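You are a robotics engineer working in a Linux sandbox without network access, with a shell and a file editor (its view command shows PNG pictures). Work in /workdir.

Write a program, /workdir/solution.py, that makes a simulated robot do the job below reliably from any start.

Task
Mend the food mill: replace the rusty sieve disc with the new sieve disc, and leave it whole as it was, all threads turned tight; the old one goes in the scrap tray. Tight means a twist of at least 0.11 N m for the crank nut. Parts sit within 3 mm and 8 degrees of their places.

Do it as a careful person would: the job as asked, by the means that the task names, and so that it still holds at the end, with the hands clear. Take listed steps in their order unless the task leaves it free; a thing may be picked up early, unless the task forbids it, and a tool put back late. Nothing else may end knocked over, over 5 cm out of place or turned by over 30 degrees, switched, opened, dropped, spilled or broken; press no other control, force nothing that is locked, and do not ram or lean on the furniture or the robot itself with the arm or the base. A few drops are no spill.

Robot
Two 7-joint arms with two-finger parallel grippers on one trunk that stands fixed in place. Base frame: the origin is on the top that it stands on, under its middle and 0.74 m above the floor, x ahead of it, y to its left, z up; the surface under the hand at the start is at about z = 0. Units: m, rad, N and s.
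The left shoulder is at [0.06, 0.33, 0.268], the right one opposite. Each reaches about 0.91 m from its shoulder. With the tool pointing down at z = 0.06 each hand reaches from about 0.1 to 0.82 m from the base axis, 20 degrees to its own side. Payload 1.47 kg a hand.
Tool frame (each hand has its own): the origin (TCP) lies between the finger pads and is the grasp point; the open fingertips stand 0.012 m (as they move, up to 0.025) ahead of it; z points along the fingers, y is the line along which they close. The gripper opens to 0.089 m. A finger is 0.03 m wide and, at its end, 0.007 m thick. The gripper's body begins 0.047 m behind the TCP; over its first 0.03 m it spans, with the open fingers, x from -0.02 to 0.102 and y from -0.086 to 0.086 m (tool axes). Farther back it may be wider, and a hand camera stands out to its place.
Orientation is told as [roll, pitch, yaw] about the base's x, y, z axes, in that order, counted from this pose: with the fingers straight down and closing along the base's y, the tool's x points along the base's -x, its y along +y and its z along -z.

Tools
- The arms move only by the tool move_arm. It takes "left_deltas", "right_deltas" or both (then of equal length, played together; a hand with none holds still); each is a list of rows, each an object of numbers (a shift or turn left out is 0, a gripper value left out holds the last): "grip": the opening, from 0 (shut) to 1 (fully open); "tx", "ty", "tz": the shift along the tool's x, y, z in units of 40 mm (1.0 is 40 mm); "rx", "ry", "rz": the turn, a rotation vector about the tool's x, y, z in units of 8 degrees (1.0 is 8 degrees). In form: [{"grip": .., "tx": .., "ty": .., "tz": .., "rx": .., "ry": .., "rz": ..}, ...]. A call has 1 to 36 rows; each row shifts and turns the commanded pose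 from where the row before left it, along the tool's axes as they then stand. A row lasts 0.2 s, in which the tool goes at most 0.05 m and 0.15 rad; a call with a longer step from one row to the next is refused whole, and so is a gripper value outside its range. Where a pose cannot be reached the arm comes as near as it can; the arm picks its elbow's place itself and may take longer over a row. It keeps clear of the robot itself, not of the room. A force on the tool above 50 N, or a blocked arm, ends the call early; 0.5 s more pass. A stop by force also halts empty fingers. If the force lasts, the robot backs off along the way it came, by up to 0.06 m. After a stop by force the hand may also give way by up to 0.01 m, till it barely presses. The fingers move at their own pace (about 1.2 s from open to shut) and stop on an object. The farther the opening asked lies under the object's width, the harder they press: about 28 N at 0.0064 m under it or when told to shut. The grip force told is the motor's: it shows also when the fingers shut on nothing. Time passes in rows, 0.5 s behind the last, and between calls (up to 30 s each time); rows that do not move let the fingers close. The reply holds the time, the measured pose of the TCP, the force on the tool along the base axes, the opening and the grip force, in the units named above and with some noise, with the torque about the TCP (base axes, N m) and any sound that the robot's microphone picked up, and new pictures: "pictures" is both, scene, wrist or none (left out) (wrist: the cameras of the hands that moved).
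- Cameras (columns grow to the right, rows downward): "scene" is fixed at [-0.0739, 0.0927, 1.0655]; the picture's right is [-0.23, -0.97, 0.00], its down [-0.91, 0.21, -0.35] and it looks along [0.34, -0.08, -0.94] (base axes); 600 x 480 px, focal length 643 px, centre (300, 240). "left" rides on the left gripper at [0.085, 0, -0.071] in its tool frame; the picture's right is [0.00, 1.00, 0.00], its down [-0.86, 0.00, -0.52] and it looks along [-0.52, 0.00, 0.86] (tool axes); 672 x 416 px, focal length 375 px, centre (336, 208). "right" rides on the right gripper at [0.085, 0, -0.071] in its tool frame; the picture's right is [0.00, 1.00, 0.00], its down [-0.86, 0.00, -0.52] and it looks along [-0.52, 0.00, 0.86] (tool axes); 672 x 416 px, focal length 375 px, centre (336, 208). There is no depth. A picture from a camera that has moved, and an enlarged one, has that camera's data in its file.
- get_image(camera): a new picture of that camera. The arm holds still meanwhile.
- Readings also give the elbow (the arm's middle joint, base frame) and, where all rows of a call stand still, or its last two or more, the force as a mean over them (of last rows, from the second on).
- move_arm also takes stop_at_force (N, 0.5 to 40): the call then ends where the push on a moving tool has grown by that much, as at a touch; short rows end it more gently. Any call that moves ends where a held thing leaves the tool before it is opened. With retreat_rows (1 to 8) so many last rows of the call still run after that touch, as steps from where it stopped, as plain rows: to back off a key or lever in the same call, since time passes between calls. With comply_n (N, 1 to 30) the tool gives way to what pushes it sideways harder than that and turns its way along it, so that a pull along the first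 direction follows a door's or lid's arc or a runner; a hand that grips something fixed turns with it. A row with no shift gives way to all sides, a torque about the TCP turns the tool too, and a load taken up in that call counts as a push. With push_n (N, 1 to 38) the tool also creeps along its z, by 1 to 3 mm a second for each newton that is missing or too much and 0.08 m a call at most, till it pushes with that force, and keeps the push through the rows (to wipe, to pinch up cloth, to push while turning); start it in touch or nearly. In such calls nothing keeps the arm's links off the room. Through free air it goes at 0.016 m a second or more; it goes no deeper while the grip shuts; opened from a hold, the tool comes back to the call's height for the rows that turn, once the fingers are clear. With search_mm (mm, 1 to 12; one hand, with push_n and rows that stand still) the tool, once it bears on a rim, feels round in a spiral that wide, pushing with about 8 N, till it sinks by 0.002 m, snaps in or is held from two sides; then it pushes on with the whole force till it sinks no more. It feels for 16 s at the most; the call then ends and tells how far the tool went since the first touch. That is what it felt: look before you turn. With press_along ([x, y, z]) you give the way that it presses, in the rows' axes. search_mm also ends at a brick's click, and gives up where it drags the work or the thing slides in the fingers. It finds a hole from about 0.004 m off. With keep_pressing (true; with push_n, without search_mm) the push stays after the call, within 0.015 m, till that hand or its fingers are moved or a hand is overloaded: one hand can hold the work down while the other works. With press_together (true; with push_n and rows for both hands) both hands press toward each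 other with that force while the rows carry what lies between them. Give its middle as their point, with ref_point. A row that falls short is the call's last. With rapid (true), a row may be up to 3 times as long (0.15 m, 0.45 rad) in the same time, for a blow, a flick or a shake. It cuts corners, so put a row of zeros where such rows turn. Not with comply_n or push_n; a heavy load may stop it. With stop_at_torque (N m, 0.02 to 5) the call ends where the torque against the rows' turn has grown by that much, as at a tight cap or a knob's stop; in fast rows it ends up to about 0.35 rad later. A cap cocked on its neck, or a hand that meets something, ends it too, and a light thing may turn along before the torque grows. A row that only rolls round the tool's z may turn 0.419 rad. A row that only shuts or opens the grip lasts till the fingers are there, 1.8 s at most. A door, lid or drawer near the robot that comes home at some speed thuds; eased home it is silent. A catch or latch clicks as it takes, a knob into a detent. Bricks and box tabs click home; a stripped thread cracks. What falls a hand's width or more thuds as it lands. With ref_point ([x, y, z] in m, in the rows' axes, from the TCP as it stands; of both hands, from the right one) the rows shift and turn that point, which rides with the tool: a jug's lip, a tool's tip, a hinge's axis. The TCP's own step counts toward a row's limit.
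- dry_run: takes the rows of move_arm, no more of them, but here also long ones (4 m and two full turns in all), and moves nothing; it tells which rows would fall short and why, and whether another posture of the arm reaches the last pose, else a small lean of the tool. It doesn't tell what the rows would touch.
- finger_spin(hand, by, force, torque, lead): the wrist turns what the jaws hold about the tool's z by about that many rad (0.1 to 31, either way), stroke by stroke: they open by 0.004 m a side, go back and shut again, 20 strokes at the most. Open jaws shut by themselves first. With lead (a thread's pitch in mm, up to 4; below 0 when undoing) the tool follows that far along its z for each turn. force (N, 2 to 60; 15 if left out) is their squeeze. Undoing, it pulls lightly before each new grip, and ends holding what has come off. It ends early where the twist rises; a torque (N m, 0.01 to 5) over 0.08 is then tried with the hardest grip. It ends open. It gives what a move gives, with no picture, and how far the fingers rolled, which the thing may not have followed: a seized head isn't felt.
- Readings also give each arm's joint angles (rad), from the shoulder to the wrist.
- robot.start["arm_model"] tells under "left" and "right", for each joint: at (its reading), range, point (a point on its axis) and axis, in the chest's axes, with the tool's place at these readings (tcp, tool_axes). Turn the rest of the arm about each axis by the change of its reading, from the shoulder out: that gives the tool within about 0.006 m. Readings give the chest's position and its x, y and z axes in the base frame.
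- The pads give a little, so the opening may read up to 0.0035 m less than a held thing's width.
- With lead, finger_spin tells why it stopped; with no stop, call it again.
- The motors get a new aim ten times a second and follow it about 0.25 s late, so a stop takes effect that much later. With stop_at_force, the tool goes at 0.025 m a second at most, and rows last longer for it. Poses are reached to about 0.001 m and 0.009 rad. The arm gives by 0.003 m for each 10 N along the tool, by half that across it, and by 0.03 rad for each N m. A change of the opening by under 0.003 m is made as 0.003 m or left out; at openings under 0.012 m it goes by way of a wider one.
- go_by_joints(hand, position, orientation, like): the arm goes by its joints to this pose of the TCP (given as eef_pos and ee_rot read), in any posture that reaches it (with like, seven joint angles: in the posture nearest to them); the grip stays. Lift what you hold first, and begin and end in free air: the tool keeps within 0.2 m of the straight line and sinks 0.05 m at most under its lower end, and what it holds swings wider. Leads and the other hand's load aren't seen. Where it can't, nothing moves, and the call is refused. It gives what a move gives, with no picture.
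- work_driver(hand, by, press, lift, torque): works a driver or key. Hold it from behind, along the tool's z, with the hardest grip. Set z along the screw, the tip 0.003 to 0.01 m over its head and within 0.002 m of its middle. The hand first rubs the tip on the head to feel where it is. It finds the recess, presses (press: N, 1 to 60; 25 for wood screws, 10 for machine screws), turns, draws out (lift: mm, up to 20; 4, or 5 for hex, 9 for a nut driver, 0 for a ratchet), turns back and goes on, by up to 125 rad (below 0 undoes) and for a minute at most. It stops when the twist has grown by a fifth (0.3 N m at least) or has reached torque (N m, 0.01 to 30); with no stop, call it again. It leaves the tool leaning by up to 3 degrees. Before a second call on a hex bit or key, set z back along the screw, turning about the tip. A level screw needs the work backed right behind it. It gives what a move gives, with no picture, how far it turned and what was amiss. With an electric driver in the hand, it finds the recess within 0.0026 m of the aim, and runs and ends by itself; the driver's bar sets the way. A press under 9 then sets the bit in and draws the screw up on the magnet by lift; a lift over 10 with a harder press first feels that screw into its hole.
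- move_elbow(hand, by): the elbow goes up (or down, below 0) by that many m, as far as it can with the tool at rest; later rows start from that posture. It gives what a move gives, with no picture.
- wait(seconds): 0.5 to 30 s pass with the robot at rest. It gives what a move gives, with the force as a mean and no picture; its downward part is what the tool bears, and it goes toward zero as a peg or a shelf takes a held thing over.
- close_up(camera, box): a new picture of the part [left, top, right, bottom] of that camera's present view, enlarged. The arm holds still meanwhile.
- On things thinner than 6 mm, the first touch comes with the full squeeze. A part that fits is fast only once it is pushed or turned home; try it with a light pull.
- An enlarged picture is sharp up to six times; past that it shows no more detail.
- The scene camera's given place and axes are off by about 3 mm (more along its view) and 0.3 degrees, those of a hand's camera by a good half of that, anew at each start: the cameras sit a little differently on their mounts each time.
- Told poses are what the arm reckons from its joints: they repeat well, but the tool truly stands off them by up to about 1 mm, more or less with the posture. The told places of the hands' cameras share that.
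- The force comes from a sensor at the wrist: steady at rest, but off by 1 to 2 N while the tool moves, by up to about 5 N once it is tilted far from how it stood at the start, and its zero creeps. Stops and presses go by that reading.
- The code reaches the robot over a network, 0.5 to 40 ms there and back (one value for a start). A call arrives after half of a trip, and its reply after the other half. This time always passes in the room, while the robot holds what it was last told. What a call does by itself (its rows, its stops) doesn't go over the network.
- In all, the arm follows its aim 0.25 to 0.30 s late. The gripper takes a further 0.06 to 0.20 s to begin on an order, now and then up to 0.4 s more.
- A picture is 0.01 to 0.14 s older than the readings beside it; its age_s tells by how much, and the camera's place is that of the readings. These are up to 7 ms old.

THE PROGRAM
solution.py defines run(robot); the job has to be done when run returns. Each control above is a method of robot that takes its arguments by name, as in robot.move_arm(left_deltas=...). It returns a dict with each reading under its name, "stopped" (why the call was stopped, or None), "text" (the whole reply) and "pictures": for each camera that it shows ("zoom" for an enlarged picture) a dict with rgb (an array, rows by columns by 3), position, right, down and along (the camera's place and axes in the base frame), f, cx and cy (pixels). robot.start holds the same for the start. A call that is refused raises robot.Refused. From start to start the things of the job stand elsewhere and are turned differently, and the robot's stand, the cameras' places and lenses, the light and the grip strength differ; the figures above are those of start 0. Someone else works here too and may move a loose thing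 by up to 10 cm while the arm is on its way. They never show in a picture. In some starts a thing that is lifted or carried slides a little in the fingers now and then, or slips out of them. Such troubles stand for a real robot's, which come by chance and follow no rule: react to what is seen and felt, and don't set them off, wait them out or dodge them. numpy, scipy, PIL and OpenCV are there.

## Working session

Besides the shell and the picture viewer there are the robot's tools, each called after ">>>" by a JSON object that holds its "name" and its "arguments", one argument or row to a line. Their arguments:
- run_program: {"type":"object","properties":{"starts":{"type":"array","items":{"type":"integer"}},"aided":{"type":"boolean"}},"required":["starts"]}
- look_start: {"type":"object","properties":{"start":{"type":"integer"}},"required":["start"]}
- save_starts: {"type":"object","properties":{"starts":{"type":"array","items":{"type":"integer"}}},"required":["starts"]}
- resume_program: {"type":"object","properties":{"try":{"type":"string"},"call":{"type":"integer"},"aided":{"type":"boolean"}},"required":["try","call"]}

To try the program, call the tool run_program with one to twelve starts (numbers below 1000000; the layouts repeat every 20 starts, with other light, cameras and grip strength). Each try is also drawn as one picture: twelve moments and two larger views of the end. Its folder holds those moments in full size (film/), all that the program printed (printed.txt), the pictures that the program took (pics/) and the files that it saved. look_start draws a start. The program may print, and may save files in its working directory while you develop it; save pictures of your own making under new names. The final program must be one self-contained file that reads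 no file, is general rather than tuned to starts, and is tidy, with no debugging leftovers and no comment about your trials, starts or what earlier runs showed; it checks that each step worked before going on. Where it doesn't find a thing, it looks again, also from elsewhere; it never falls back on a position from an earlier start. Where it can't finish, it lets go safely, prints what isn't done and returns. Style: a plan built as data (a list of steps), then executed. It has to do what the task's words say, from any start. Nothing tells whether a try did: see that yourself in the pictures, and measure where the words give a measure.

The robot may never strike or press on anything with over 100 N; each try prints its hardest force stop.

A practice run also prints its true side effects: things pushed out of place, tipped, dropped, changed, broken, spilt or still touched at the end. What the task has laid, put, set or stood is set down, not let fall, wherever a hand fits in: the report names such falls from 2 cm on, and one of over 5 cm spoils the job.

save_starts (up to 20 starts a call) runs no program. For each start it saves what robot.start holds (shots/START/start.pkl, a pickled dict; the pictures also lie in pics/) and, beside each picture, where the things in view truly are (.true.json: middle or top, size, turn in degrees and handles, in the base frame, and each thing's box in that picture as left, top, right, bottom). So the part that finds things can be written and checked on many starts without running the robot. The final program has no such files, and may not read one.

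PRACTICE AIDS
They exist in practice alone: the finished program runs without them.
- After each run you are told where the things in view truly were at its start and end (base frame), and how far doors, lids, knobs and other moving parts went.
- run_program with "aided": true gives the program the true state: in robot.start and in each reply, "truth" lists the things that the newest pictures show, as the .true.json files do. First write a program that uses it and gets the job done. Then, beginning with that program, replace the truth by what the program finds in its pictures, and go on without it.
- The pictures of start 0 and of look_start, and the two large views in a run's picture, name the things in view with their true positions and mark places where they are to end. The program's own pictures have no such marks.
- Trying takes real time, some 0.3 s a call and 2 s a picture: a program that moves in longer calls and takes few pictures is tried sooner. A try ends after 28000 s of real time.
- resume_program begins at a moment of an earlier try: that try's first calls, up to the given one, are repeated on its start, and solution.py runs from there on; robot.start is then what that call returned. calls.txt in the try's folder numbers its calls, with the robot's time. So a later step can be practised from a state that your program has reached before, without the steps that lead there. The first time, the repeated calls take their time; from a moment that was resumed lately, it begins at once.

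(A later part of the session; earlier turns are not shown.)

```bash
cd /workdir && cat src/j_job.py src/k_plan.py devhooks.py xloop.py build.py f.sh
```

```text
# ---------------------------------------------------------------- the job

AIMS = [(0, 0), (1, 0), (-1, 0), (0, 1), (0, -1), (2, 0), (-2, 0)]      # in units of a part's play
TIGHT = 0.165           # the twist that the nut is turned to
DRAG = 0.06             # how far the crank turns along with it at the last


class Job(Handling):
    """The actions that the plan is made of. After trouble and recover, each can be begun again."""

    def over_tray_floor(self, hand):
        """The hand's pose with its part just over the tray's rim, and so that three sides of the tray are in view."""
        pose = self.placing(hand, self.lying[TRAY].p + TRAY_FLOOR * UP)
        return Pose(pose.p + 0.03 * UP - 0.025 * heading(pose.yaw), pose.R)

    def beside_tray(self, hand, target):
        """The nearest pose from which the held part can be brought in level to the target."""
        relief, options = self.relief(), []
        body = np.vstack([hull(0.04), hand.hold.apply(hand.part.shape.cloud[::10])]) @ target.R.T
        for offset in np.vstack([ring(radius, 0.0, 20) for radius in (0.14, 0.17, 0.2)]):
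            pose = Pose(target.p + offset, target.R)
            way = [*np.linspace(target.p, pose.p, 4)[1:], *np.linspace(pose.p, pose.raised(0.12).p, 4)[1:]]
            crossing = sum(self.over_tray(point, -hand.part.radius) for point in np.linspace(hand.pose.p, pose.p, 12))
            cost = 2 * apart(hand.pose.p, pose.p) + 0.7 * crossing + hand.strain(pose) + relief.crowding(np.vstack([body + point for point in way]))
            options.append((cost, (pose, target), pose))
        return self.first_in_reach(hand, options, 4) or target

    def scrap(self, part):
        """Brings the part in low from the side, since it must not fall into the tray, and sets it down there."""
        if self.is_scrapped(part):
            return
        hand = self.fetch(part)
        for _ in range(5):
            hand.travel(self.beside_tray(hand, self.over_tray_floor(hand)))
            self.see_hold(hand, self.look(hand))
            target = self.over_tray_floor(hand)
            hand.go(Pose(at_height(hand.pose.p, target.p[2]), hand.pose.R))
            if not hand.slide(target, 5, slowly=0.001):
                raise Trouble(f'the {part.name} met something on its way to the tray')
            hand.play([STILL])
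            view = self.look(hand)
            hold_seen = self.see_hold(hand, view)
            if self.track(hand, view, TRAY) < 0.03:
                break
        else:
            raise Trouble('the tray does not stay in its place')
        self.set_down(hand, self.lying[TRAY].p + TRAY_FLOOR * UP, hold_seen)
        if not self.is_scrapped(part):
            raise Trouble(f'the {part.name} does not lie in the tray')

    # -------- putting a part on the post

    def seat_of(self, hand, part):
        """Where the held part has to come to lie."""
        if part is CRANK:
            paddle = self.pose_of(PADDLE)
            return Pose.at(at_height(paddle.p, part.seat_z), paddle.yaw + self.seats[CRANK].yaw - self.seats[PADDLE].yaw)
        if part is PADDLE:
            return self.mill @ self.seats[part]
        wrist = hand.side * 2.5 if part is NUT else hand.easy_roll - np.pi
        return Pose.at(at_height(self.mill.p, part.seat_z), hand.yaw_with_wrist(self.mill.p, wrist) + hand.hold.yaw)

    def bring(self, part):
        """Fetches the part, once all that goes under it is in, and holds it over the post; gives the hand and the seat."""
        for lower in STACK[:STACK.index(part)]:
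            self.fit(lower)
        hand = self.fetch(part)
        for _ in range(5):
            if not part.is_held_true(hand.hold):
                break
            seat = self.seat_of(hand, part)
            hand.travel(Pose(at_height(seat.p, CLEAR_Z + 0.002), seat.R) @ hand.hold.inverse())
            view = self.look(hand)
            if not self.see_hold(hand, view):
                break
            if self.track_mill(hand, view) < 0.008 and part.is_held_true(hand.hold):
                if part is CRANK:
                    self.see_in_place(hand, view, PADDLE)
                return hand, self.seat_of(hand, part)
        raise Trouble(f'the {part.name} cannot be brought true over the post')

    def is_seated(self, part):
        return part in self.fitted and self.fitted[part].p[2] < part.seat_z + 0.005

    def fit(self, part):
        """Slides the part onto the post, trying next to the aim where it meets an edge."""
        if self.is_seated(part):
            return
        hand, seat = self.bring(part)
        if not any(self.enter(hand, part, Pose(seat.p + hand.pose.R @ [x, y, 0] * part.play, seat.R)) for x, y in AIMS):
            raise Trouble(f'the {part.name} does not go onto the post')
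        if part is CRANK:       # turned to where it stood, with the paddle
            seat = Pose.at(seat.p, (self.mill @ self.seats[part]).yaw + DRAG)
            held = hand.pose @ hand.hold
            hand.go(held.nudged(np.r_[np.zeros(5), wrap(seat.yaw - held.yaw)], np.zeros(3)) @ hand.hold.inverse())
        hand.let_go()
        self.lose(part, seat)       # until it has been seen there
        hand.rise()
        view = self.look(hand)
        if self.track_mill(hand, view) > 0.015:
            raise Trouble('the mill has moved')
        self.put(part, Pose(at_height(self.mill.p, part.seat_z), seat.R))
        self.see_in_place(hand, view, part, loose=True)
        if not self.is_seated(part):
            raise Trouble(f'the {part.name} stands too high')
        if part is not CRANK:
            self.fitted[part] = Pose.at(part.seat_z * UP, self.fitted[part].yaw)

    def over_entry(self, hand, part, seat):
        """Brings the part to just above where it slides on; gives the hand's pose for the seated part."""
        home = seat @ hand.hold.inverse()
        start = home.raised(part.entry_z - part.seat_z + 0.004)
        if hand.pose.p[2] > start.p[2] + 0.004:
            hand.settle(Pose(at_height(start.p, hand.pose.p[2]), start.R), 0.0015)
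            if hand.feel(start, 4, slowly=0.003):
                raise Trouble(f'the {part.name} met something over the post')
        else:
            hand.go(Pose(at_height(hand.pose.p, start.p[2]), hand.pose.R))
        hand.settle(start, 0.4 * part.play)
        return home

    def enter(self, hand, part, seat):
        """One try at sliding the part down to that seat; tells whether it got there."""
        home = self.over_entry(hand, part, seat)
        depth = part.entry_z - part.seat_z
        note('enter', hand.pose.p, home.p)  #D
        if hand.feel(home.raised(depth - 0.007), 4, slowly=0.02, crawl=0.0015) and hand.pose.p[2] > home.p[2] + depth - 0.004:
            note('stalled', hand.pose.p[2] - home.p[2] - depth, hand.reading('force'))  #D
            return False
        lowest = max(home.p[2], PALM_Z + 0.002)
        hand.slide(Pose(at_height(home.p, lowest - 0.003 * (lowest == home.p[2])), home.R), 5, slowly=0.008)
        note('down', hand.pose.p[2] - lowest, hand.reading('force'))  #D
        if hand.pose.p[2] > lowest + 0.009:       # it may have slid a little in the fingers
            raise Trouble(f'the {part.name} sticks on the post')
        return True

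    # -------- the nut

    def start_nut(self):
        """Sets the nut on the post and turns it under a light push; a light pull shows whether its thread has taken."""
        hand, seat = self.bring(NUT)
        if not hand.feel(self.over_entry(hand, NUT, seat), 3, slowly=0.02, crawl=0.0015):
            raise Trouble('the nut did not meet the post')
        nut = hand.pose @ hand.hold
        note('nut on post', nut.p, hand.reading('force'))  #D
        angles = np.arange(0.135, hand.room_to_turn(-1), 0.135)
        hand.part = None
        self.lose(NUT, nut)         # until it is known to be fast
        hand.play(hand.rows_through([Pose.at(nut.p, nut.yaw - angle) @ hand.hold.inverse() for angle in angles]), push_n=4)
        nut = hand.pose @ hand.hold
        note('first stroke', nut.p, hand.reading('force'), hand.wrist)  #D
        fast = hand.tug()
        del self.lost[NUT]
        if not fast:
            hand.part = NUT
            raise Trouble('the thread does not take')
        self.fitted[NUT], self.free_turn = Pose(nut.p[2] * UP), self.free_turn - angles[-1]
        if hand.pose.tilt > 0.03 or apart(hand.pose.p, nut.p) > 0.0015:
            hand.play([grip_row(hand.opening + 0.012)])
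            hand.settle(Pose.at(nut.p - NUT.true_holds[0].pose.p[2] * UP, hand.pose.yaw), 0.0008)
            hand.shut_on(NUT, hand.gripped_width)

    def tighten(self):
        if self.working.opening > self.working.gripped_width + 0.005:
            self.start_nut()
        hand = self.working
        for _ in range(16):
            self.regrip_nut(hand, -1)
            fast = min(hand.room_to_turn(-1), max(0.0, self.free_turn - 2.3))
            slow = max(0.0, hand.room_to_turn(-1) - fast - 0.1)
            rows = roll_rows(-fast, 0.41, PITCH) + roll_rows(-slow, 0.13, PITCH)
            bears = hand.play(rows + [STILL], stop_at_torque=0.07 if slow else 0.12)
            self.nut_turned(-fast - slow)
            note('do', fast, slow, bears, hand.pose.p, hand.twist, hand.opening, hand.wrist)  #D
            if bears and self.snug(hand):
                hand.let_go()
                return
        raise Trouble('the nut does not get tight')

    def snug(self, hand):
        """Turns on in small steps and reads the twist at rest; tells whether the nut is tight."""
        if hand.room_to_turn(-1) < 1.0:
            self.regrip_nut(hand, -1)
        twists = []
        while len(twists) < 26:
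            hand.play(([] if twists else [HOLD_DOWN]) + roll_rows(-0.044, 0.1) + [STILL] * 2)
            twists.append(hand.twist)
            note('snug', hand.twist, hand.opening, hand.reading('force'), hand.pose.p, np.degrees(hand.pose.yaw))  #D
            if twists[-1] >= TIGHT or min(twists[-8:]) >= 0.125 and len(twists) >= 8:
                return True
            if len(twists) >= 7 and max(twists[-7:]) < 0.04:
                break
        return False

    # -------- at the end, and after trouble

    def inspect(self):
        """Looks from two sides whether every part sits in its place."""
        hand, views = self.working, []
        for turn in (0.0, 1.5 if hand.easy_roll < np.pi else -1.5):
            hand.travel(hand.over(self.mill.p, 0.18, hand.easy_roll + turn), opening=0.06)
            views.append(self.look(hand))
            if self.track_mill(hand, views[-1]) > 0.015:
                raise Trouble('the mill has moved')
        for part in reversed(STACK):
            seat = self.mill @ self.seats[part]
            pose = find_near(views, part, Pose(seat.p, self.pose_of(part).R), self.in_the_way(hand, but=part), loose=True)
            compare(part.name, pose)  #D
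            if pose is None or np.linalg.norm(pose.p - seat.p) > 0.004 or pose.tilt > 0.14:
                raise Trouble(f'the {part.name} does not sit in its place')
            self.fitted[part] = self.mill.inverse() @ pose

    def clear_hands(self):
        for hand in (self.left, self.right):
            hand.rest()

    def empty_hands(self):
        for hand in (self.left, self.right):
            if not hand.part and hand.opening < 0.036:
                hand.let_go()
            hand.rise(by_feel=True)
            if hand.part:
                self.park(hand)

    def recover(self):
        """Empties the hands, finds what is lost, and stands every loose part upright on the open table."""
        self.empty_hands()
        for thing in list(self.lost):
            self.seek(thing)
        for part in sorted(set(self.lying) - {TRAY}, key=lambda part: (stands(self.lying[part]), part.radius)):
            self.lay_aside(part)


# ---------------------------------------------------------------- the plan

@dataclass
class Step:
    aim: str
    action: object
    arguments: tuple = ()
    tries: int = 12


PLAN = [
    Step('find the mill, the tray and the new disc', Job.survey, tries=2),
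    Step('note how the mill is built', Job.study_mill),
    Step('undo the crank nut and lay it aside', Job.lay_aside, (NUT,)),
    Step('lift the crank off and lay it aside', Job.lay_aside, (CRANK,)),
    Step('lift the paddle out and lay it aside', Job.lay_aside, (PADDLE,)),
    Step('put the rusty disc in the scrap tray', Job.scrap, (OLD_DISC,)),
    Step('put the new disc in', Job.fit, (NEW_DISC,)),
    Step('put the paddle back', Job.fit, (PADDLE,)),
    Step('put the crank back', Job.fit, (CRANK,)),
    Step('start the crank nut on its thread', Job.start_nut),
    Step('turn the crank nut tight', Job.tighten),
    Step('check that the mill is whole', Job.inspect, tries=2),
    Step('take the hands clear', Job.clear_hands),
]
LAST_RESORT = [
    Step('set down what is held', Job.empty_hands, tries=3),
    Step('take the hands clear', Job.clear_hands, tries=1),
]


def carry_out(job, step):
    """Tries the step, recovering after each trouble; tells whether it is done."""
    for attempt in range(step.tries):
        try:
            if attempt and step in PLAN:
                job.recover()
            note('=====', step.aim); snapshot(job, step, attempt)  #D
            step.action(job, *step.arguments)
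            return True
        except Exception as trouble:
            print(f'{step.aim}: {trouble}')
            trace(trouble)  #D
            if isinstance(trouble, Slipped):
                job.lose(trouble.part, trouble.pose)
    return False


def run(robot):
    job = Job(robot)
    for number, step in enumerate(PLAN):
        if skip(job, number): continue  #D
        if not carry_out(job, step):
            for resort in LAST_RESORT:
                carry_out(job, resort)
            print('Not done: ' + '; '.join(rest.aim for rest in PLAN[number:]))
            return
    print('The mill is mended.')


# ======== development hooks
import pickle as _pk, traceback as _tb, time as _time
np.set_printoptions(suppress=True, precision=4, linewidth=200)
_D = dict(n=0, t=0.0, truth={}, views=[], job=None, maps=[], pics=0)
_NAMES = {'new sieve disc': 'sieve disc', 'paddle': 'mill paddle', 'crank': 'mill crank'}
def _fmt(x):
    if isinstance(x, (float, np.floating)): return round(float(x), 4)
    if isinstance(x, np.ndarray): return x.round(4 if np.abs(x).max() < 1 else 1)
    return x
import builtins as _bi
def note(*a):
    with open('log.txt', 'a') as f: _bi.print(f"  [{_D['n']} {_D['t']:.0f}s]", *map(_fmt, a), file=f)
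def print(*a): _bi.print(f"[{_D['n']}]", *a); note('PRINT', *a)
def log_call(link, control, arguments, reply):
    _D['n'] += 1; _D['t'] = reply.get('t', _D['t'])
    if reply.get('stopped') and 'asked' not in reply['stopped']: note('STOP', control, reply['stopped'])
    for k in reply:
        if 'sound' in k or 'hear' in k: print('SOUND', reply[k])
    if control == 'dry_run' and 'fall short' in reply['text']: note('dry', reply['text'][:230].replace(chr(10), ' '))
    if control == 'get_image': _D['truth'] = {t['name']: t for t in reply.get('truth') or []}
def log_view(job, hand, view):
    _D['job'] = job
    P = lambda p: None if p is None else (p.p.copy(), p.R.copy())
    _D['views'].append(dict(n=_D['n'], hand=hand.name, pose=P(hand.pose), opening=hand.opening, mount=P(hand.mount), tint=hand.palette, part=hand.part and hand.part.name,
                            hold=P(hand.hold), mill=P(job.mill), fitted={k.name: P(v) for k, v in job.fitted.items()}, lying={k.name: P(v) for k, v in job.lying.items()}, truth=_D['truth'], joints=hand.reading('joint angles'), lost={k.name: P(v) for k, v in job.lost.items()}))
    _pk.dump(_D['views'], open('views.pkl', 'wb'))
def log_map(job, spot, cost):
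    note('spot', spot, cost)
    im = np.dstack([job.table.known * 200] * 3).astype(np.uint8)
    for c, r in job.footprints(): im[job.table.distance(c) < r] = (200, 100, 0)
    im[job.table.distance(spot) < 0.02] = (0, 0, 255)
    cv2.imwrite(f"map{_D['n']}.png", cv2.resize(im.transpose(1, 0, 2)[::-1, ::-1], None, fx=4, fy=4, interpolation=cv2.INTER_NEAREST))
def compare(name, pose):
    t = _D['truth'].get(_NAMES.get(name, name))
    if not t or 'centre' not in t or pose is None: return
    off = {'crank': (0.0317, 0, 0.0168), 'paddle': (0.009, 0, 0.034), 'food mill bowl': (-0.0513, 0.0085, 0.059), 'crank nut': (0, 0, 0.0085)}.get(name, (0, 0, 0.01))
    a = np.radians(t['yaw'])
    c = Pose.at(pose.p, a + (0 if name in ('crank', 'paddle', 'food mill bowl') else 0)).apply(off) if name != 'crank' else pose.apply(off)
    note('   truth', name, 'err mm', ((c - t['centre']) * 1e3).round(1), 'yaw', round(np.degrees(pose.yaw), 1), t['yaw'], 'tilt', round(np.degrees(pose.tilt), 1), t['tilt'], 'at', t['centre'])
_run = run
def run(robot):
    try: _run(robot)
    except Exception: _tb.print_exc(); print(_tb.format_exc())
    note('end')
import io as _io, base64 as _b64, zlib as _zl
_THINGS = {t.name: t for t in (TRAY, OLD_DISC, NEW_DISC, PADDLE, CRANK, NUT)}
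_RESUME = None
def trace(e):
    if not isinstance(e, Trouble): print(_tb.format_exc())
def snapshot(job, step, attempt=0):
    _D['step'] = step
    class P(_pk.Pickler):
        def persistent_id(self, o):
            if isinstance(o, Thing): return ('T', o.name)
            if isinstance(o, Link): return ('L',)
            if isinstance(o, Hand): return ('H', o.name)
            if isinstance(o, Pose): return ('P', o.p.tolist(), o.R.tolist())
            if isinstance(o, Table): return ('M', np.packbits(o.known).tobytes())
    f = _io.BytesIO(); P(f).dump((PLAN.index(step) if step in PLAN else -1, _D['n'], job.__dict__, job.left.__dict__, job.right.__dict__))
    open(f"state_{_D['n']}.txt", 'w').write(_b64.b64encode(_zl.compress(f.getvalue())).decode())
def skip(job, number):
    global _RESUME
    if _RESUME is None: return False
    if isinstance(_RESUME, str):
        class U(_pk.Unpickler):
            def persistent_load(self, i):
                if i[0] == 'T': return _THINGS[i[1]]
                if i[0] == 'L': return job.left.link
                if i[0] == 'H': return hands[i[1]]
                if i[0] == 'P': return Pose(np.array(i[1]), np.array(i[2]))
                t = Table(); t.known = np.unpackbits(np.frombuffer(i[1], np.uint8))[:t.known.size].reshape(t.known.shape).astype(bool); return t
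        hands = dict(left=job.left, right=job.right)
        _RESUME, _D['n'], j, l, r = U(_io.BytesIO(_zl.decompress(_b64.b64decode(_RESUME)))).load()
        job.__dict__.update(j); job.left.__dict__.update(l); job.right.__dict__.update(r); job.left.table = job.right.table = job.table
    if number < _RESUME: return True
    _RESUME = None
    return False
_FITS = []
def note_fit(score, count=None, pose=None, rests=True):
    if pose is not None: return _FITS.append((score, count, pose)) if rests else None
    L = sorted(_FITS, key=lambda f: -(f[0] - score) * f[1]); _FITS.clear(); out = []
    for s, c, p in L:
        if all(np.linalg.norm(p.p - q.p) > 0.008 or np.linalg.norm(p.R[:, 2] - q.R[:, 2]) > 0.5 for _, _, q in out): out.append((s, c, p))
    return ' '.join(f"{s:.2f}x{c:.0f}@({p.p[0]:.3f},{p.p[1]:.3f},{p.p[2]:.3f})/{np.degrees(p.tilt):.0f}" for s, c, p in out[:3])

# repeated drops over the mill, for testing the recovery
STACK = (OLD_DISC, PADDLE, CRANK, NUT)
_LOOP, _LOOP_SEED, _LOOP_SPREAD = [CRANK] * 6, 0, 0.02
_done = set()
def _drop(job, part, k):
    if k in _done: return print('CYCLE OK', part.name)
    for upper in reversed(STACK[STACK.index(part) + 1:]): job.lay_aside(upper)
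    for lower in STACK[:STACK.index(part)]: job.fit(lower)
    rng = np.random.default_rng(_LOOP_SEED + k + int(abs(job.left.link.robot.start['left_eef_pos'][0] * 1e4 + job.left.link.robot.start['right_eef_pos'][1] * 1e7)))
    hand = job.fetch(part)
    pose = hand.clear(hand.over(job.mill.p + np.r_[rng.normal(0, _LOOP_SPREAD, 2), 0], 0.1, rng.uniform(1, 5.3)))
    hand.travel(pose.raised(0.03))
    side = rng.normal(0, 0.008, 2) * (rng.random() < 0.5)
    rows = hand.rows_through([Pose(pose.p + np.r_[side * j, 0.03 - 0.0 * j], pose.R) for j in range(1, 5)])
    hand.go(pose); hand.part = None
    hand.play([dict(row, **grip_row(hand.opening + 0.008)) for row in rows[1:]]); hand.play([grip_row(0.0)])
    _done.add(k); raise Slipped(part, hand.pose @ hand.hold)
def _loop(): PLAN[3:] = [Step(f'drop {k} {part.name}', _drop, (part, k), tries=7) for k, part in enumerate(_LOOP)]
_loop()
import glob, sys, re
s=''.join(open(f).read() for f in sorted(glob.glob('/workdir/src/*.py')))
if 'final' in sys.argv: s=''.join(l for l in s.splitlines(True) if not l.rstrip().endswith('#D'))
else:
    s+=open('/workdir/devhooks.py').read()
    for f in sys.argv[1:]:
        s+= "\n_RESUME = %r\n" % open(f).read() if f.endswith('.txt') else open(f).read()
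compile(s,'solution.py','exec'); open('/workdir/solution.py','w').write(s); print(len(s.splitlines()),'lines')
#!/bin/bash
./lg.sh $1 $2 $3 ${4:-170} | grep -v "truth food\|handle\|rim \|tug\|undo \|snug\|anchors\|ground\| dry "
```

```bash
cd /workdir && cat lg.sh; ls runs/043_start0; for s in 0 6 7 12; do echo "== $s"; grep -n "truth food" runs/043_start$s/log.txt | awk '{print}' | sed -e 's/err mm.*yaw/yaw/' | awk 'NR%6==1' | cut -c1-130 | head -40; done
```

```text
#!/bin/bash
# lg.sh run from to [width]
awk -v a=$2 -v b=$3 '{match($0,/\[[0-9]+/); n=substr($0,RSTART+1,RLENGTH-1)+0; if(n>=a&&n<=b) print}' runs/$1/log.txt | sed 's/array//g; s/np.float64//g; s/  */ /g' | cut -c1-${4:-170}
calls.txt
film.png
log.txt
map147.png
map250.png
map379.png
map502.png
map82.png
printed.txt
solution.py
state_0.txt
state_15.txt
state_24.txt
state_399.txt
state_438.txt
state_529.txt
state_824.txt
state_827.txt
state_93.txt
views.pkl
== 0
19:  [17 37s]    truth food mill bowl yaw -141.9 -142.0 tilt 0.0 0 at [0.265, -0.015, 0.059]
85:  [115 230s]    truth food mill bowl yaw -138.7 -139.0 tilt 0.0 0 at [0.263, -0.013, 0.059]
125:  [177 375s]    truth food mill bowl yaw -139.2 -139.0 tilt 0.0 0 at [0.263, -0.013, 0.059]
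269:  [486 985s]    truth food mill bowl yaw -139.1 -139.0 tilt 0.0 0 at [0.263, -0.013, 0.059]
== 6
19:  [17 36s]    truth food mill bowl yaw -88.6 -89.0 tilt 0.0 0 at [0.342, -0.044, 0.059]
86:  [113 218s]    truth food mill bowl yaw -89.1 -89.0 tilt 0.0 0 at [0.341, -0.045, 0.059]
125:  [165 354s]    truth food mill bowl yaw -88.8 -89.0 tilt 0.0 0 at [0.341, -0.045, 0.059]
== 7
19:  [18 37s]    truth food mill bowl yaw -71.1 -71.0 tilt 0.0 0 at [0.304, 0.003, 0.059]
83:  [111 217s]    truth food mill bowl yaw -71.6 -72.0 tilt 0.0 0 at [0.303, 0.003, 0.059]
127:  [183 378s]    truth food mill bowl yaw -71.4 -72.0 tilt 0.0 0 at [0.303, 0.003, 0.059]
259:  [416 904s]    truth food mill bowl yaw -71.7 -72.0 tilt 0.0 0 at [0.303, 0.003, 0.059]
437:  [749 1670s]    truth food mill bowl yaw -117.3 -117.0 tilt 0.0 0 at [0.278, 0.028, 0.059]
== 12
19:  [17 36s]    truth food mill bowl yaw -89.5 -90.0 tilt 0.0 0 at [0.407, 0.007, 0.059]
81:  [108 212s]    truth food mill bowl yaw -89.3 -90.0 tilt 0.0 0 at [0.406, 0.007, 0.059]
153:  [232 470s]    truth food mill bowl yaw -93.1 -93.0 tilt 0.0 0 at [0.401, 0.001, 0.059]
264:  [443 900s]    truth food mill bowl yaw -93.1 -93.0 tilt 0.0 0 at [0.401, 0.001, 0.059]
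380:  [638 1346s]    truth food mill bowl yaw -144.1 -144.0 tilt 0.0 0 at [0.376, -0.071, 0.059]
469:  [795 1700s]    truth food mill bowl yaw 158.9 159.0 tilt 0.0 0 at [0.292, -0.05, 0.059]
```

```bash
cd /workdir && for s in 0 1 2 4 6 7 10 12; do echo "== $s"; grep "PRINT" runs/043_start$s/log.txt | cut -c1-150 | head -30; done
```

```text
== 0
  [107 217s] PRINT drop 0 crank: the crank slipped out of the fingers
  [399 833s] PRINT CYCLE OK crank
  [437 896s] PRINT drop 1 crank: the crank is not where it was expected
  [478 972s] PRINT drop 1 crank: the crank slipped out of the fingers
  [529 1091s] PRINT CYCLE OK crank
  [552 1138s] PRINT drop 2 crank: the crank slipped out of the fingers
  [579 1207s] PRINT drop 2 crank: the fingers shut to 0.0363 m, not on the crank
  [645 1361s] PRINT drop 2 crank: the hand met something on its way to the crank
  [691 1465s] PRINT drop 2 crank: the hand met something on its way to the crank
  [731 1557s] PRINT drop 2 crank: the hand met something on its way to the crank
  [776 1661s] PRINT drop 2 crank: the hand met something on its way to the crank
  [824 1770s] PRINT drop 2 crank: the hand met something on its way to the crank
  [833 1791s] PRINT Not done: drop 2 crank; drop 3 crank; drop 4 crank; drop 5 crank
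== 1
  [110 218s] PRINT drop 0 crank: the crank slipped out of the fingers
  [165 346s] PRINT CYCLE OK crank
  [179 372s] PRINT drop 1 crank: the crank slipped out of the fingers
  [257 552s] PRINT drop 1 crank: the hand met something on its way to the crank
  [282 614s] PRINT drop 1 crank: the hand met something on its way to the crank
  [377 819s] PRINT CYCLE OK crank
  [461 984s] PRINT drop 2 crank: the crank does not stay in its place
  [522 1109s] PRINT drop 2 crank: the crank does not stay in its place
  [583 1235s] PRINT drop 2 crank: the crank does not stay in its place
  [644 1360s] PRINT drop 2 crank: the crank does not stay in its place
  [671 1427s] PRINT drop 2 crank: the crank slipped out of the fingers
  [758 1617s] PRINT drop 2 crank: the fingers shut to 0.0 m, not on the crank
  [803 1724s] PRINT CYCLE OK crank
  [821 1767s] PRINT drop 3 crank: the crank slipped out of the fingers
  [871 1888s] PRINT CYCLE OK crank
  [888 1919s] PRINT drop 4 crank: the crank slipped out of the fingers
  [939 2043s] PRINT CYCLE OK crank
  [954 2075s] PRINT drop 5 crank: the crank slipped out of the fingers
  [1114 2422s] PRINT drop 5 crank: the right hand fell short of [0.329 0.136 0.055]
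  [1370 2950s] PRINT CYCLE OK crank
  [1370 2950s] PRINT The mill is mended.
== 2
  [108 210s] PRINT drop 0 crank: the crank slipped out of the fingers
  [303 632s] PRINT drop 0 crank: stopped in row 7 (right hand): the arm was blocked (hand on something outside); the commanded pose is now the measure
  [365 761s] PRINT CYCLE OK crank
  [427 869s] PRINT drop 1 crank: the crank slipped out of the fingers
  [491 1011s] PRINT CYCLE OK crank
  [552 1128s] PRINT drop 2 crank: the crank does not stay in its place
  [617 1265s] PRINT drop 2 crank: the crank does not stay in its place
  [682 1402s] PRINT drop 2 crank: the crank does not stay in its place
  [747 1539s] PRINT drop 2 crank: the crank does not stay in its place
  [812 1676s] PRINT drop 2 crank: the crank does not stay in its place
  [877 1813s] PRINT drop 2 crank: the crank does not stay in its place
  [942 1950s] PRINT drop 2 crank: the crank does not stay in its place
  [946 1959s] PRINT Not done: drop 2 crank; drop 3 crank; drop 4 crank; drop 5 crank
== 4
  [22 45s] PRINT note how the mill is built: the mill has moved
  [28 54s] PRINT note how the mill is built: the mill has moved
  [34 64s] PRINT note how the mill is built: the mill has moved
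  [40 74s] PRINT note how the mill is built: the mill has moved
  [126 235s] PRINT drop 0 crank: the crank slipped out of the fingers
  [236 464s] PRINT drop 0 crank: the hand met something on its way to the crank
  [249 495s] PRINT drop 0 crank: the fingers shut to 0.0 m, not on the crank
  [391 793s] PRINT CYCLE OK crank
  [431 865s] PRINT drop 1 crank: the crank slipped out of the fingers
  [477 961s] PRINT CYCLE OK crank
  [501 1006s] PRINT drop 2 crank: the crank slipped out of the fingers
  [584 1196s] PRINT CYCLE OK crank
  [602 1234s] PRINT drop 3 crank: the crank slipped out of the fingers
  [622 1286s] PRINT drop 3 crank: the fingers shut to 0.0392 m, not on the crank
  [725 1511s] PRINT CYCLE OK crank
  [811 1674s] PRINT drop 4 crank: the crank does not stay in its place
  [872 1795s] PRINT drop 4 crank: the crank does not stay in its place
  [932 1914s] PRINT drop 4 crank: the crank does not stay in its place
  [993 2035s] PRINT drop 4 crank: the crank does not stay in its place
  [1053 2155s] PRINT drop 4 crank: the crank does not stay in its place
  [1114 2276s] PRINT drop 4 crank: the crank does not stay in its place
  [1174 2395s] PRINT drop 4 crank: the crank does not stay in its place
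  [1178 2401s] PRINT Not done: drop 4 crank; drop 5 crank
== 6
  [106 207s] PRINT drop 0 crank: the crank slipped out of the fingers
  [145 300s] PRINT drop 0 crank: stopped in row 1 (right hand): the held thing left the tool; the commanded pose is now the measured one
  [295 630s] PRINT CYCLE OK crank
  [333 701s] PRINT drop 1 crank: the crank slipped out of the fingers
  [359 774s] PRINT drop 1 crank: the fingers shut to 0.0367 m, not on the crank
  [393 839s] PRINT drop 1 crank: the mill is not to be seen
  [418 890s] PRINT drop 1 crank: the mill is not to be seen
  [443 940s] PRINT drop 1 crank: the mill is not to be seen
  [469 996s] PRINT drop 1 crank: the mill is not to be seen
  [495 1052s] PRINT drop 1 crank: the mill is not to be seen
  [496 1058s] PRINT Not done: drop 1 crank; drop 2 crank; drop 3 crank; drop 4 crank; drop 5 crank
== 7
  [104 204s] PRINT drop 0 crank: the crank slipped out of the fingers
  [226 477s] PRINT CYCLE OK crank
  [240 506s] PRINT drop 1 crank: the crank slipped out of the fingers
  [327 707s] PRINT drop 1 crank: the crank slipped out of the fingers
  [367 798s] PRINT CYCLE OK crank
  [382 828s] PRINT drop 2 crank: the crank slipped out of the fingers
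  [408 888s] PRINT drop 2 crank: the hand met something on its way to the crank
  [481 1054s] PRINT drop 2 crank: the right hand fell short of [ 0.381 -0.422  0.065]
  [501 1109s] PRINT drop 2 crank: the crank slipped out of the fingers
  [548 1214s] PRINT drop 2 crank: the right hand fell short of [ 0.355 -0.442  0.083]
  [578 1280s] PRINT drop 2 crank: the right hand fell short of [ 0.548 -0.431  0.105]
  [587 1298s] PRINT CYCLE OK crank
  [602 1332s] PRINT drop 3 crank: the crank slipped out of the fingers
  [684 1518s] PRINT CYCLE OK crank
  [700 1549s] PRINT drop 4 crank: the crank slipped out of the fingers
  [721 1602s] PRINT drop 4 crank: the fingers shut to 0.0053 m, not on the crank
  [829 1846s] PRINT CYCLE OK crank
  [868 1922s] PRINT drop 5 crank: the crank slipped out of the fingers
  [918 2033s] PRINT CYCLE OK crank
  [918 2033s] PRINT The mill is mended.
== 10
  [103 203s] PRINT drop 0 crank: the crank slipped out of the fingers
  [175 356s] PRINT CYCLE OK crank
  [192 390s] PRINT drop 1 crank: the crank slipped out of the fingers
  [255 537s] PRINT drop 1 crank: the hand met something on its way to the crank
  [273 576s] PRINT drop 1 crank: the hand met something on its way to the crank
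  [291 617s] PRINT drop 1 crank: the fingers shut to 0.0067 m, not on the crank
  [334 713s] PRINT CYCLE OK crank
  [344 732s] PRINT drop 2 crank: the crank slipped out of the fingers
  [375 790s] PRINT drop 2 crank: the crank slipped out of the fingers
  [444 938s] PRINT CYCLE OK crank
  [504 1061s] PRINT drop 3 crank: the crank does not stay in its place
  [565 1186s] PRINT drop 3 crank: the crank does not stay in its place
  [625 1309s] PRINT drop 3 crank: the crank does not stay in its place
  [686 1433s] PRINT drop 3 crank: the crank does not stay in its place
  [746 1556s] PRINT drop 3 crank: the crank does not stay in its place
  [807 1681s] PRINT drop 3 crank: the crank does not stay in its place
  [868 1806s] PRINT drop 3 crank: the crank does not stay in its place
  [870 1810s] PRINT Not done: drop 3 crank; drop 4 crank; drop 5 crank
== 12
  [101 200s] PRINT drop 0 crank: the crank slipped out of the fingers
  [162 338s] PRINT CYCLE OK crank
  [179 372s] PRINT drop 1 crank: the crank slipped out of the fingers
  [212 438s] PRINT CYCLE OK crank
  [225 458s] PRINT drop 2 crank: the crank slipped out of the fingers
  [394 819s] PRINT CYCLE OK crank
  [436 889s] PRINT drop 3 crank: the crank slipped out of the fingers
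  [459 943s] PRINT drop 3 crank: the hand met something on its way to the crank
  [483 1007s] PRINT drop 3 crank: stopped in row 1 (right hand): the held thing left the tool; the commanded pose is now the measured one
  [625 1325s] PRINT CYCLE OK crank
  [661 1388s] PRINT drop 4 crank: the crank slipped out of the fingers
  [683 1445s] PRINT drop 4 crank: the fingers shut to 0.0365 m, not on the crank
  [907 1940s] PRINT CYCLE OK crank
  [952 2018s] PRINT drop 5 crank: the crank slipped out of the fingers
  [1001 2131s] PRINT CYCLE OK crank
  [1001 2131s] PRINT The mill is mended.
```

```bash
cd /workdir && ./f.sh 043_start6 333 395 220; grep -n "^3[3-6][0-9]" runs/043_start6/calls.txt | cut -c1-200 | head -50
```

```text
 [333 701s] PRINT drop 1 crank: the crank slipped out of the fingers
 [340 712s] near paddle 0.6077 [330.8 -96.9 36. ] -83.1819 [ 0. 0. -0.] 1
 [340 712s] fallen crank 0.50x319@(0.370,-0.068,0.055)/62 0.34x321@(0.367,-0.068,0.064)/63 0.22x137@(0.493,-0.172,0.013)/76
 [340 712s] truth crank err mm [-1.4 -0.3 0.5] yaw -105.2 -110.0 tilt 61.9 61 at [0.374, -0.103, 0.058]
 [340 712s] none right 0 0 0
 [344 726s] none left 0 0 0
 [345 726s] chosen right 1.9822 411 0 [ 0.3907 -0.0716 0.0726] [-36.7 26.8 0. ] 1.6502
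 [359 774s] PRINT drop 1 crank: the fingers shut to 0.0367 m, not on the crank
 [393 839s] PRINT drop 1 crank: the mill is not to be seen
330:330 696.6 s move_arm
331:331 698.0 s move_arm
332:332 699.3 s move_arm
333:333 700.7 s move_arm
334:334 702.1 s move_arm
335:335 704.9 s move_arm
336:336 704.9 s get_image
337:337 708.7 s move_arm
338:338 708.7 s get_image
339:339 712.5 s move_arm
340:340 712.6 s get_image
341:341 718.6 s move_arm
342:342 723.1 s move_arm
343:343 724.7 s move_arm
344:344 726.1 s move_arm
345:345 730.4 s dry_run
346:346 732.0 s move_arm
347:347 739.8 s move_arm
348:348 740.7 s move_arm
349:349 748.5 s move_arm
350:350 750.1 s move_arm
351:351 751.5 s move_arm
352:352 754.3 s move_arm
353:353 755.6 s move_arm
354:354 757.6 s move_arm
355:355 758.9 s move_arm
356:356 761.5 s move_arm
357:357 762.9 s move_arm
358:358 768.3 s move_arm
359:359 773.8 s move_arm
360:360 777.1 s move_arm
361:361 778.4 s move_arm
362:362 782.0 s move_arm
363:363 784.3 s move_arm
364:364 787.1 s move_arm
365:365 789.7 s move_arm
366:366 791.5 s move_arm
367:367 793.4 s move_arm
368:368 794.8 s move_arm
369:369 796.2 s move_arm
```

```bash
cd /workdir && ./f.sh 043_start12 436 625 220
```

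```text
 [436 889s] PRINT drop 3 crank: the crank slipped out of the fingers
 [443 900s] near paddle 0.6618 [390.9 -50.7 36. ] -102.4546 [0. 0. 0.] 1
 [443 900s] fallen crank 0.55x319@(0.351,-0.010,0.077)/105 0.00x329@(0.391,-0.050,0.094)/1 -0.18x327@(0.377,-0.050,0.144)/2
 [443 900s] truth crank err mm [ 1.3 -0.7 0.5] yaw -101.3 -76.0 tilt 105.2 104 at [0.341, -0.041, 0.062]
 [443 900s] none right 0 0 0
 [447 914s] none left 0 0 0
 [448 914s] chosen right 3.0634 50 0 [ 0.321 -0.0071 0.0827] [-32.4 -42.9 -0. ] 0.668
 [459 943s] touched 0.0238 [2.4, -1.3, -0.1]
 [459 943s] PRINT drop 3 crank: the hand met something on its way to the crank
 [468 963s] near paddle 0.6664 [390.1 -50.6 36. ] -103.1205 [0. 0. 0.] 1
 [468 963s] fallen crank 0.55x295@(0.350,-0.010,0.075)/103 -0.01x294@(0.389,-0.051,0.094)/3
 [468 963s] truth crank err mm [ 1.1 -0.8 -0.8] yaw -100.7 -77.0 tilt 103.4 104 at [0.34, -0.041, 0.062]
 [468 963s] none right 0 0 0
 [472 977s] none left 0 0 0
 [473 977s] chosen right 3.1614 63 2 [ 0.3214 -0.004 0.087 ] [-30.3 -19.5 -0. ] 0.7783
 [483 1007s] STOP move_arm stopped in row 1 (right hand): the held thing left the tool; the commanded pose is now the measured one
 [483 1007s] PRINT drop 3 crank: stopped in row 1 (right hand): the held thing left the tool; the commanded pose is now the measured one
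 [495 1028s] near paddle 0.5911 [330.3 -94.2 36. ] -156.991 [0. 0. 0.] 1
 [495 1028s] fallen crank 0.58x314@(0.363,-0.061,0.052)/165 -0.12x221@(0.349,-0.009,0.074)/103 -0.05x346@(0.331,-0.095,0.093)/4
 [501 1041s] near paddle 0.6111 [329.9 -94.6 36. ] -157.0468 [0. 0. 0.] 1
 [501 1041s] fallen crank 0.62x295@(0.363,-0.062,0.053)/165 -0.01x329@(0.331,-0.094,0.094)/2
 [501 1041s] truth crank err mm [ 0.9 -1.6 0.3] yaw 28.0 180.0 tilt 165.0 165 at [0.327, -0.061, 0.044]
 [501 1041s] none right 0 0 0
 [506 1056s] none left 0 0 0
 [506 1056s] none right 0 0 0
 [506 1056s] none left 0 0 0
 [507 1056s] chosen right 0.06 42 0 [ 0.3299 -0.0946 0.1 ] [ 0. 0. -0.] 1.8125
 [515 1081s] near paddle 0.6312 [329.5 -94.2 36. ] -157.185 [ 0. 0. -0.] 1
 [515 1081s] truth paddle err mm [ 0.2 -0.8 0. ] yaw -157.2 -157.0 tilt 0.0 0 at [0.321, -0.097, 0.07]
 [517 1088s] spot [ 0.44 -0.34 0. ] 0.2851
 [518 1088s] chosen right 0.0006 35 0 [ 0.44 -0.3404 0.0624] [0. 0. 0.] 1.4989
 [522 1095s] held paddle 0.635 [ -0.7 0.7 -64.4] [ 0.5979 -0.0523 -0. ] -0.2004 | 0.6499 [ -0.4 0.6 -65.2] [ 0.2172 -0.1846 -0. ] -0.1722
 [522 1095s] truth paddle err mm [-0.2 -0.3 0. ] yaw 177.9 178.0 tilt 0.6 1 at [0.432, -0.339, 0.122]
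 [523 1095s] chosen right 0.0014 35 0 [ 0.4392 -0.3414 0.0626] [ 0.0988 0.592 -0. ] 1.4961
 [525 1102s] contact True 0.0021 0.4037
 [534 1116s] fallen paddle 0.57x512@(0.441,-0.339,-0.000)/0 0.17x180@(0.354,-0.157,0.067)/93 0.15x162@(0.351,-0.150,0.061)/94
 [534 1116s] truth paddle err mm [ 0. -1.1 -0. ] yaw 178.3 178.0 tilt 0.3 0 at [0.432, -0.338, 0.034]
 [540 1132s] fallen crank -0.02x298@(0.363,-0.062,0.054)/168 -0.05x340@(0.331,-0.094,0.093)/2
 [547 1144s] fallen crank 0.61x219@(0.497,-0.336,0.019)/167 0.02x313@(0.330,-0.094,0.093)/3 -0.06x299@(0.363,-0.062,0.053)/165
 [553 1157s] fallen crank 0.65x301@(0.495,-0.338,0.018)/165 -0.00x31@(0.331,-0.093,0.095)/1
 [553 1157s] truth crank err mm [ 0.3 -0. 1.2] yaw -46.1 152.0 tilt 165.3 165 at [0.464, -0.321, 0.009]
 [553 1157s] none right 0 0 0
 [557 1165s] none left 0 0 0
 [558 1165s] chosen right 4.8307 282 0 [ 0.4227 -0.2917 0.0304] [-2.8 -9.5 0. ] 0.9301
 [567 1192s] spot [ 0.29 -0.49 0. ] 0.6945
 [568 1192s] chosen right 3.2705 525 0 [ 0.3026 -0.4914 0.0994] [ 0. 64.3 0. ] 4.0707
 [573 1208s] held crank 0.3197 [ 80.2 19.2 -24.4] [ 45.6 -149.9 0. ] 3.3264 | 0.4537 [ 65.5 6.9 -52.3] [ 18.4 -128.7 0. ] 10.8789
 [573 1208s] held crank 0.4537 [ 65.5 6.9 -52.3] [ 18.4 -128.7 0. ] 10.8789 | 0.4537 [ 65.5 6.9 -52.3] [ 18.4 -128.7 0. ] 10.8789
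 [574 1208s] chosen right 3.2008 525 0 [ 0.2914 -0.5026 0.0994] [ 0. 64.3 0. ] 5.3669
 [582 1231s] contact True -0.0003 91.7476
 [593 1250s] fallen crank 0.68x251@(0.300,-0.494,0.017)/81 0.50x230@(0.302,-0.496,0.026)/79 0.00x0@(0.330,-0.094,0.094)/0
 [593 1250s] truth crank err mm [1.4 0. 0.5] yaw -80.2 -76.0 tilt 81.1 78 at [0.29, -0.529, 0.016]
 [593 1250s] none right 0 0 0
 [594 1250s] chosen right 0.9422 366 0 [ 0.2731 -0.5003 0.0299] [ 6. 56.9 -0. ] 2.1488
 [603 1282s] spot [ 0.31 -0.47 0. ] 0.5151
 [604 1282s] chosen right 0.0232 210 0 [ 0.2976 -0.4397 0.0298] [ 0.1 -24. 0. ] 1.878
 [608 1289s] held crank 0.7028 [ -3.2 0.7 -30.8] [21.4 4. 0. ] 0.0317 | 0.7316 [ -3.8 0.8 -30.5] [20.1 4. -0. ] -0.7033
 [608 1289s] truth crank err mm [ 1.1 -0. -0.8] yaw -52.3 -54.0 tilt 2.2 3 at [0.311, -0.472, 0.108]
 [609 1289s] chosen right 0.0188 175 0 [ 0.3369 -0.4504 0.0298] [ 0.2 -21.8 -0. ] 3.2504
 [615 1305s] contact True -0.0007 0.1267
 [625 1325s] fallen crank 0.84x312@(0.331,-0.447,-0.000)/1 0.00x0@(0.330,-0.094,0.094)/0
 [625 1325s] truth crank err mm [ 0.6 0.4 -0.1] yaw -131.8 -132.0 tilt 1.2 0 at [0.309, -0.471, 0.017]
 [625 1325s] ===== drop 3 crank
 [625 1325s] PRINT CYCLE OK crank
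 [625 1325s] ===== drop 4 crank
```

```bash
cd /workdir && grep "truth food" runs/043_start7/log.txt | sed -e 's/err mm.*yaw/yaw/' | awk '{print $1,$2,$9,$(NF-2),$(NF-1)}' | tr '\n' ';'; echo; ./f.sh 043_start7 700 760 200; sed -n 470,497p runs/043_start12/calls.txt | tr '\n' ';'; grep "truth food" runs/043_start12/log.txt | sed -e 's/err mm.*yaw/yaw/' | awk '{print $1,$2,$9,$(NF-2),$(NF-1)}' | tr '\n' ';'
```

```text
[18 37s] -71.0 [0.304, 0.003,;[20 41s] -71.0 [0.304, 0.003,;[22 44s] -71.0 [0.304, 0.003,;[25 50s] -71.0 [0.304, 0.003,;[29 54s] -71.0 [0.304, 0.003,;[94 185s] -72.0 [0.303, 0.003,;[111 217s] -72.0 [0.303, 0.003,;[117 229s] -72.0 [0.303, 0.003,;[126 254s] -72.0 [0.303, 0.003,;[128 258s] -72.0 [0.303, 0.003,;[130 262s] -72.0 [0.303, 0.003,;[132 266s] -72.0 [0.303, 0.003,;[183 378s] -72.0 [0.303, 0.003,;[248 519s] -72.0 [0.303, 0.003,;[254 532s] -72.0 [0.303, 0.003,;[306 656s] -72.0 [0.303, 0.003,;[390 841s] -72.0 [0.303, 0.003,;[396 853s] -72.0 [0.303, 0.003,;[416 904s] -72.0 [0.303, 0.003,;[463 1013s] -72.0 [0.303, 0.003,;[529 1171s] -72.0 [0.303, 0.003,;[610 1344s] -72.0 [0.303, 0.003,;[707 1561s] -72.0 [0.303, 0.003,;[739 1635s] -117.0 [0.278, 0.028,;[749 1670s] -117.0 [0.278, 0.028,;[777 1728s] -118.0 [0.278, 0.028,;[841 1867s] -118.0 [0.278, 0.028,;[853 1887s] -118.0 [0.278, 0.028,;[875 1934s] -118.0 [0.278, 0.028,;
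 [700 1549s] PRINT drop 4 crank: the crank slipped out of the fingers
 [707 1561s] near paddle 0.5459 [309.3 -49.1 36. ] -56.1913 [0. 0. 0.] 1
 [707 1561s] fallen crank 0.57x260@(0.333,0.002,0.075)/102 0.45x259@(0.328,0.001,0.083)/102 -0.04x305@(0.309,-0.049,0.094)/1
 [707 1561s] truth crank err mm [-2.9 -0.8 0.3] yaw -168.2 -147.0 tilt 101.5 105 at [0.303, 0.0, 0.062]
 [707 1561s] none right 0 0 0
 [711 1574s] none left 0 0 0
 [712 1574s] chosen right 2.9052 92 0 [0.3282 0.0293 0.0852] [-31.6 -17.5 -0. ] 2.0043
 [721 1602s] PRINT drop 4 crank: the fingers shut to 0.0053 m, not on the crank
 [733 1623s] near paddle 0.6278 [244.9 -14.3 36. ] -101.7679 [ 0. 0. -0.] 1
 [733 1623s] fallen crank 0.62x303@(0.285,-0.031,0.054)/163 -0.01x340@(0.245,-0.014,0.094)/1 -0.21x224@(0.333,0.002,0.076)/102
 [739 1635s] near paddle 0.6275 [244.9 -14.1 36. ] -101.4448 [0. 0. 0.] 1
 [739 1635s] fallen crank 0.64x308@(0.285,-0.031,0.053)/165 0.00x334@(0.245,-0.014,0.093)/0
 [739 1635s] truth crank err mm [-2.5 -0.8 1. ] yaw -52.5 111.0 tilt 164.8 165 at [0.274, 0.002, 0.044]
 [739 1635s] none right 0 0 0
 [743 1648s] none left 0 0 0
 [743 1648s] none right 0 0 0
 [743 1648s] none left 0 0 0
 [744 1648s] chosen right 0.088 42 0 [ 0.2449 -0.0141 0.1 ] [0. 0. 0.] 3.2605
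 [752 1675s] near paddle 0.6254 [245.5 -14. 36. ] -101.6774 [ 0. 0. -0.] 1
 [752 1675s] truth paddle err mm [-1.2 -0.9 -0. ] yaw -101.7 -101.0 tilt 0.0 0 at [0.245, -0.022, 0.07]
 [754 1682s] spot [ 0.38 -0.19 0. ] 0.4029
 [755 1682s] chosen right 0.0027 35 0 [ 0.3792 -0.1905 0.0634] [-0.1146 -0.4011 0. ] 3.1496
 [759 1689s] held paddle 0.633 [ -0.9 -0.4 -65.3] [ 0.2132 -0.151 -0. ] -3.6687 | 0.4781 [ -1.2 -0.3 -65.5] [ 0.572 0.3106 -0. ] -1.1569
 [759 1689s] truth paddle err mm [-1.9 -0.5 -0.4] yaw -134.9 -135.0 tilt 0.5 0 at [0.375, -0.196, 0.122]
 [760 1689s] chosen right 0.0026 35 0 [ 0.3794 -0.191 0.0635] [-0.2541 0.0608 -0. ] 3.148
470 973.8 s move_arm;471 975.3 s move_arm;472 976.6 s move_arm;473 979.9 s dry_run;474 981.4 s move_arm;475 989.1 s move_arm;476 991.9 s move_arm;477 994.0 s move_arm;478 995.6 s move_arm;479 997.7 s move_arm;480 999.6 s move_arm;481 1001.0 s move_arm;482 1005.7 s move_arm;483 1007.0 s move_arm;484 1008.3 s move_arm;485 1011.5 s move_arm;486 1014.2 s move_arm;487 1016.4 s move_arm;488 1018.7 s move_arm;489 1018.7 s get_image;490 1022.5 s move_arm;491 1022.5 s get_image;492 1026.3 s move_arm;493 1026.3 s get_image;494 1028.3 s move_arm;495 1028.3 s get_image;496 1033.2 s move_arm;497 1033.3 s get_image;[17 36s] -90.0 [0.407, 0.007,;[19 39s] -90.0 [0.407, 0.007,;[21 43s] -90.0 [0.407, 0.007,;[23 46s] -90.0 [0.407, 0.007,;[27 50s] -90.0 [0.407, 0.007,;[91 181s] -90.0 [0.406, 0.007,;[108 212s] -90.0 [0.406, 0.007,;[117 237s] -90.0 [0.406, 0.007,;[119 241s] -90.0 [0.406, 0.007,;[121 245s] -90.0 [0.406, 0.007,;[123 248s] -90.0 [0.406, 0.007,;[190 389s] -93.0 [0.401, 0.001,;[232 470s] -93.0 [0.401, 0.001,;[242 505s] -93.0 [0.401, 0.001,;[272 565s] -93.0 [0.401, 0.001,;[279 578s] -93.0 [0.401, 0.001,;[411 843s] -93.0 [0.401, 0.001,;[422 861s] -93.0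 [0.401, 0.001,;[443 900s] -93.0 [0.401, 0.001,;[468 963s] -94.0 [0.4, 0.0,;[501 1041s] -144.0 [0.376, -0.071,;[512 1076s] -144.0 [0.376, -0.071,;[540 1132s] -144.0 [0.376, -0.071,;[547 1144s] -144.0 [0.376, -0.071,;[638 1346s] -144.0 [0.376, -0.071,;[647 1363s] -144.0 [0.376, -0.071,;[668 1399s] -144.0 [0.376, -0.071,;[702 1481s] 159.0 [0.292, -0.05,;[712 1514s] 159.0 [0.292, -0.05,;[740 1571s] 159.0 [0.292, -0.05,;[795 1700s] 159.0 [0.292, -0.05,;[924 1969s] 159.0 [0.292, -0.05,;[932 1984s] 159.0 [0.292, -0.05,;[959 2029s] 159.0 [0.292, -0.05,;[973 2063s] 159.0 [0.292, -0.05,;
```

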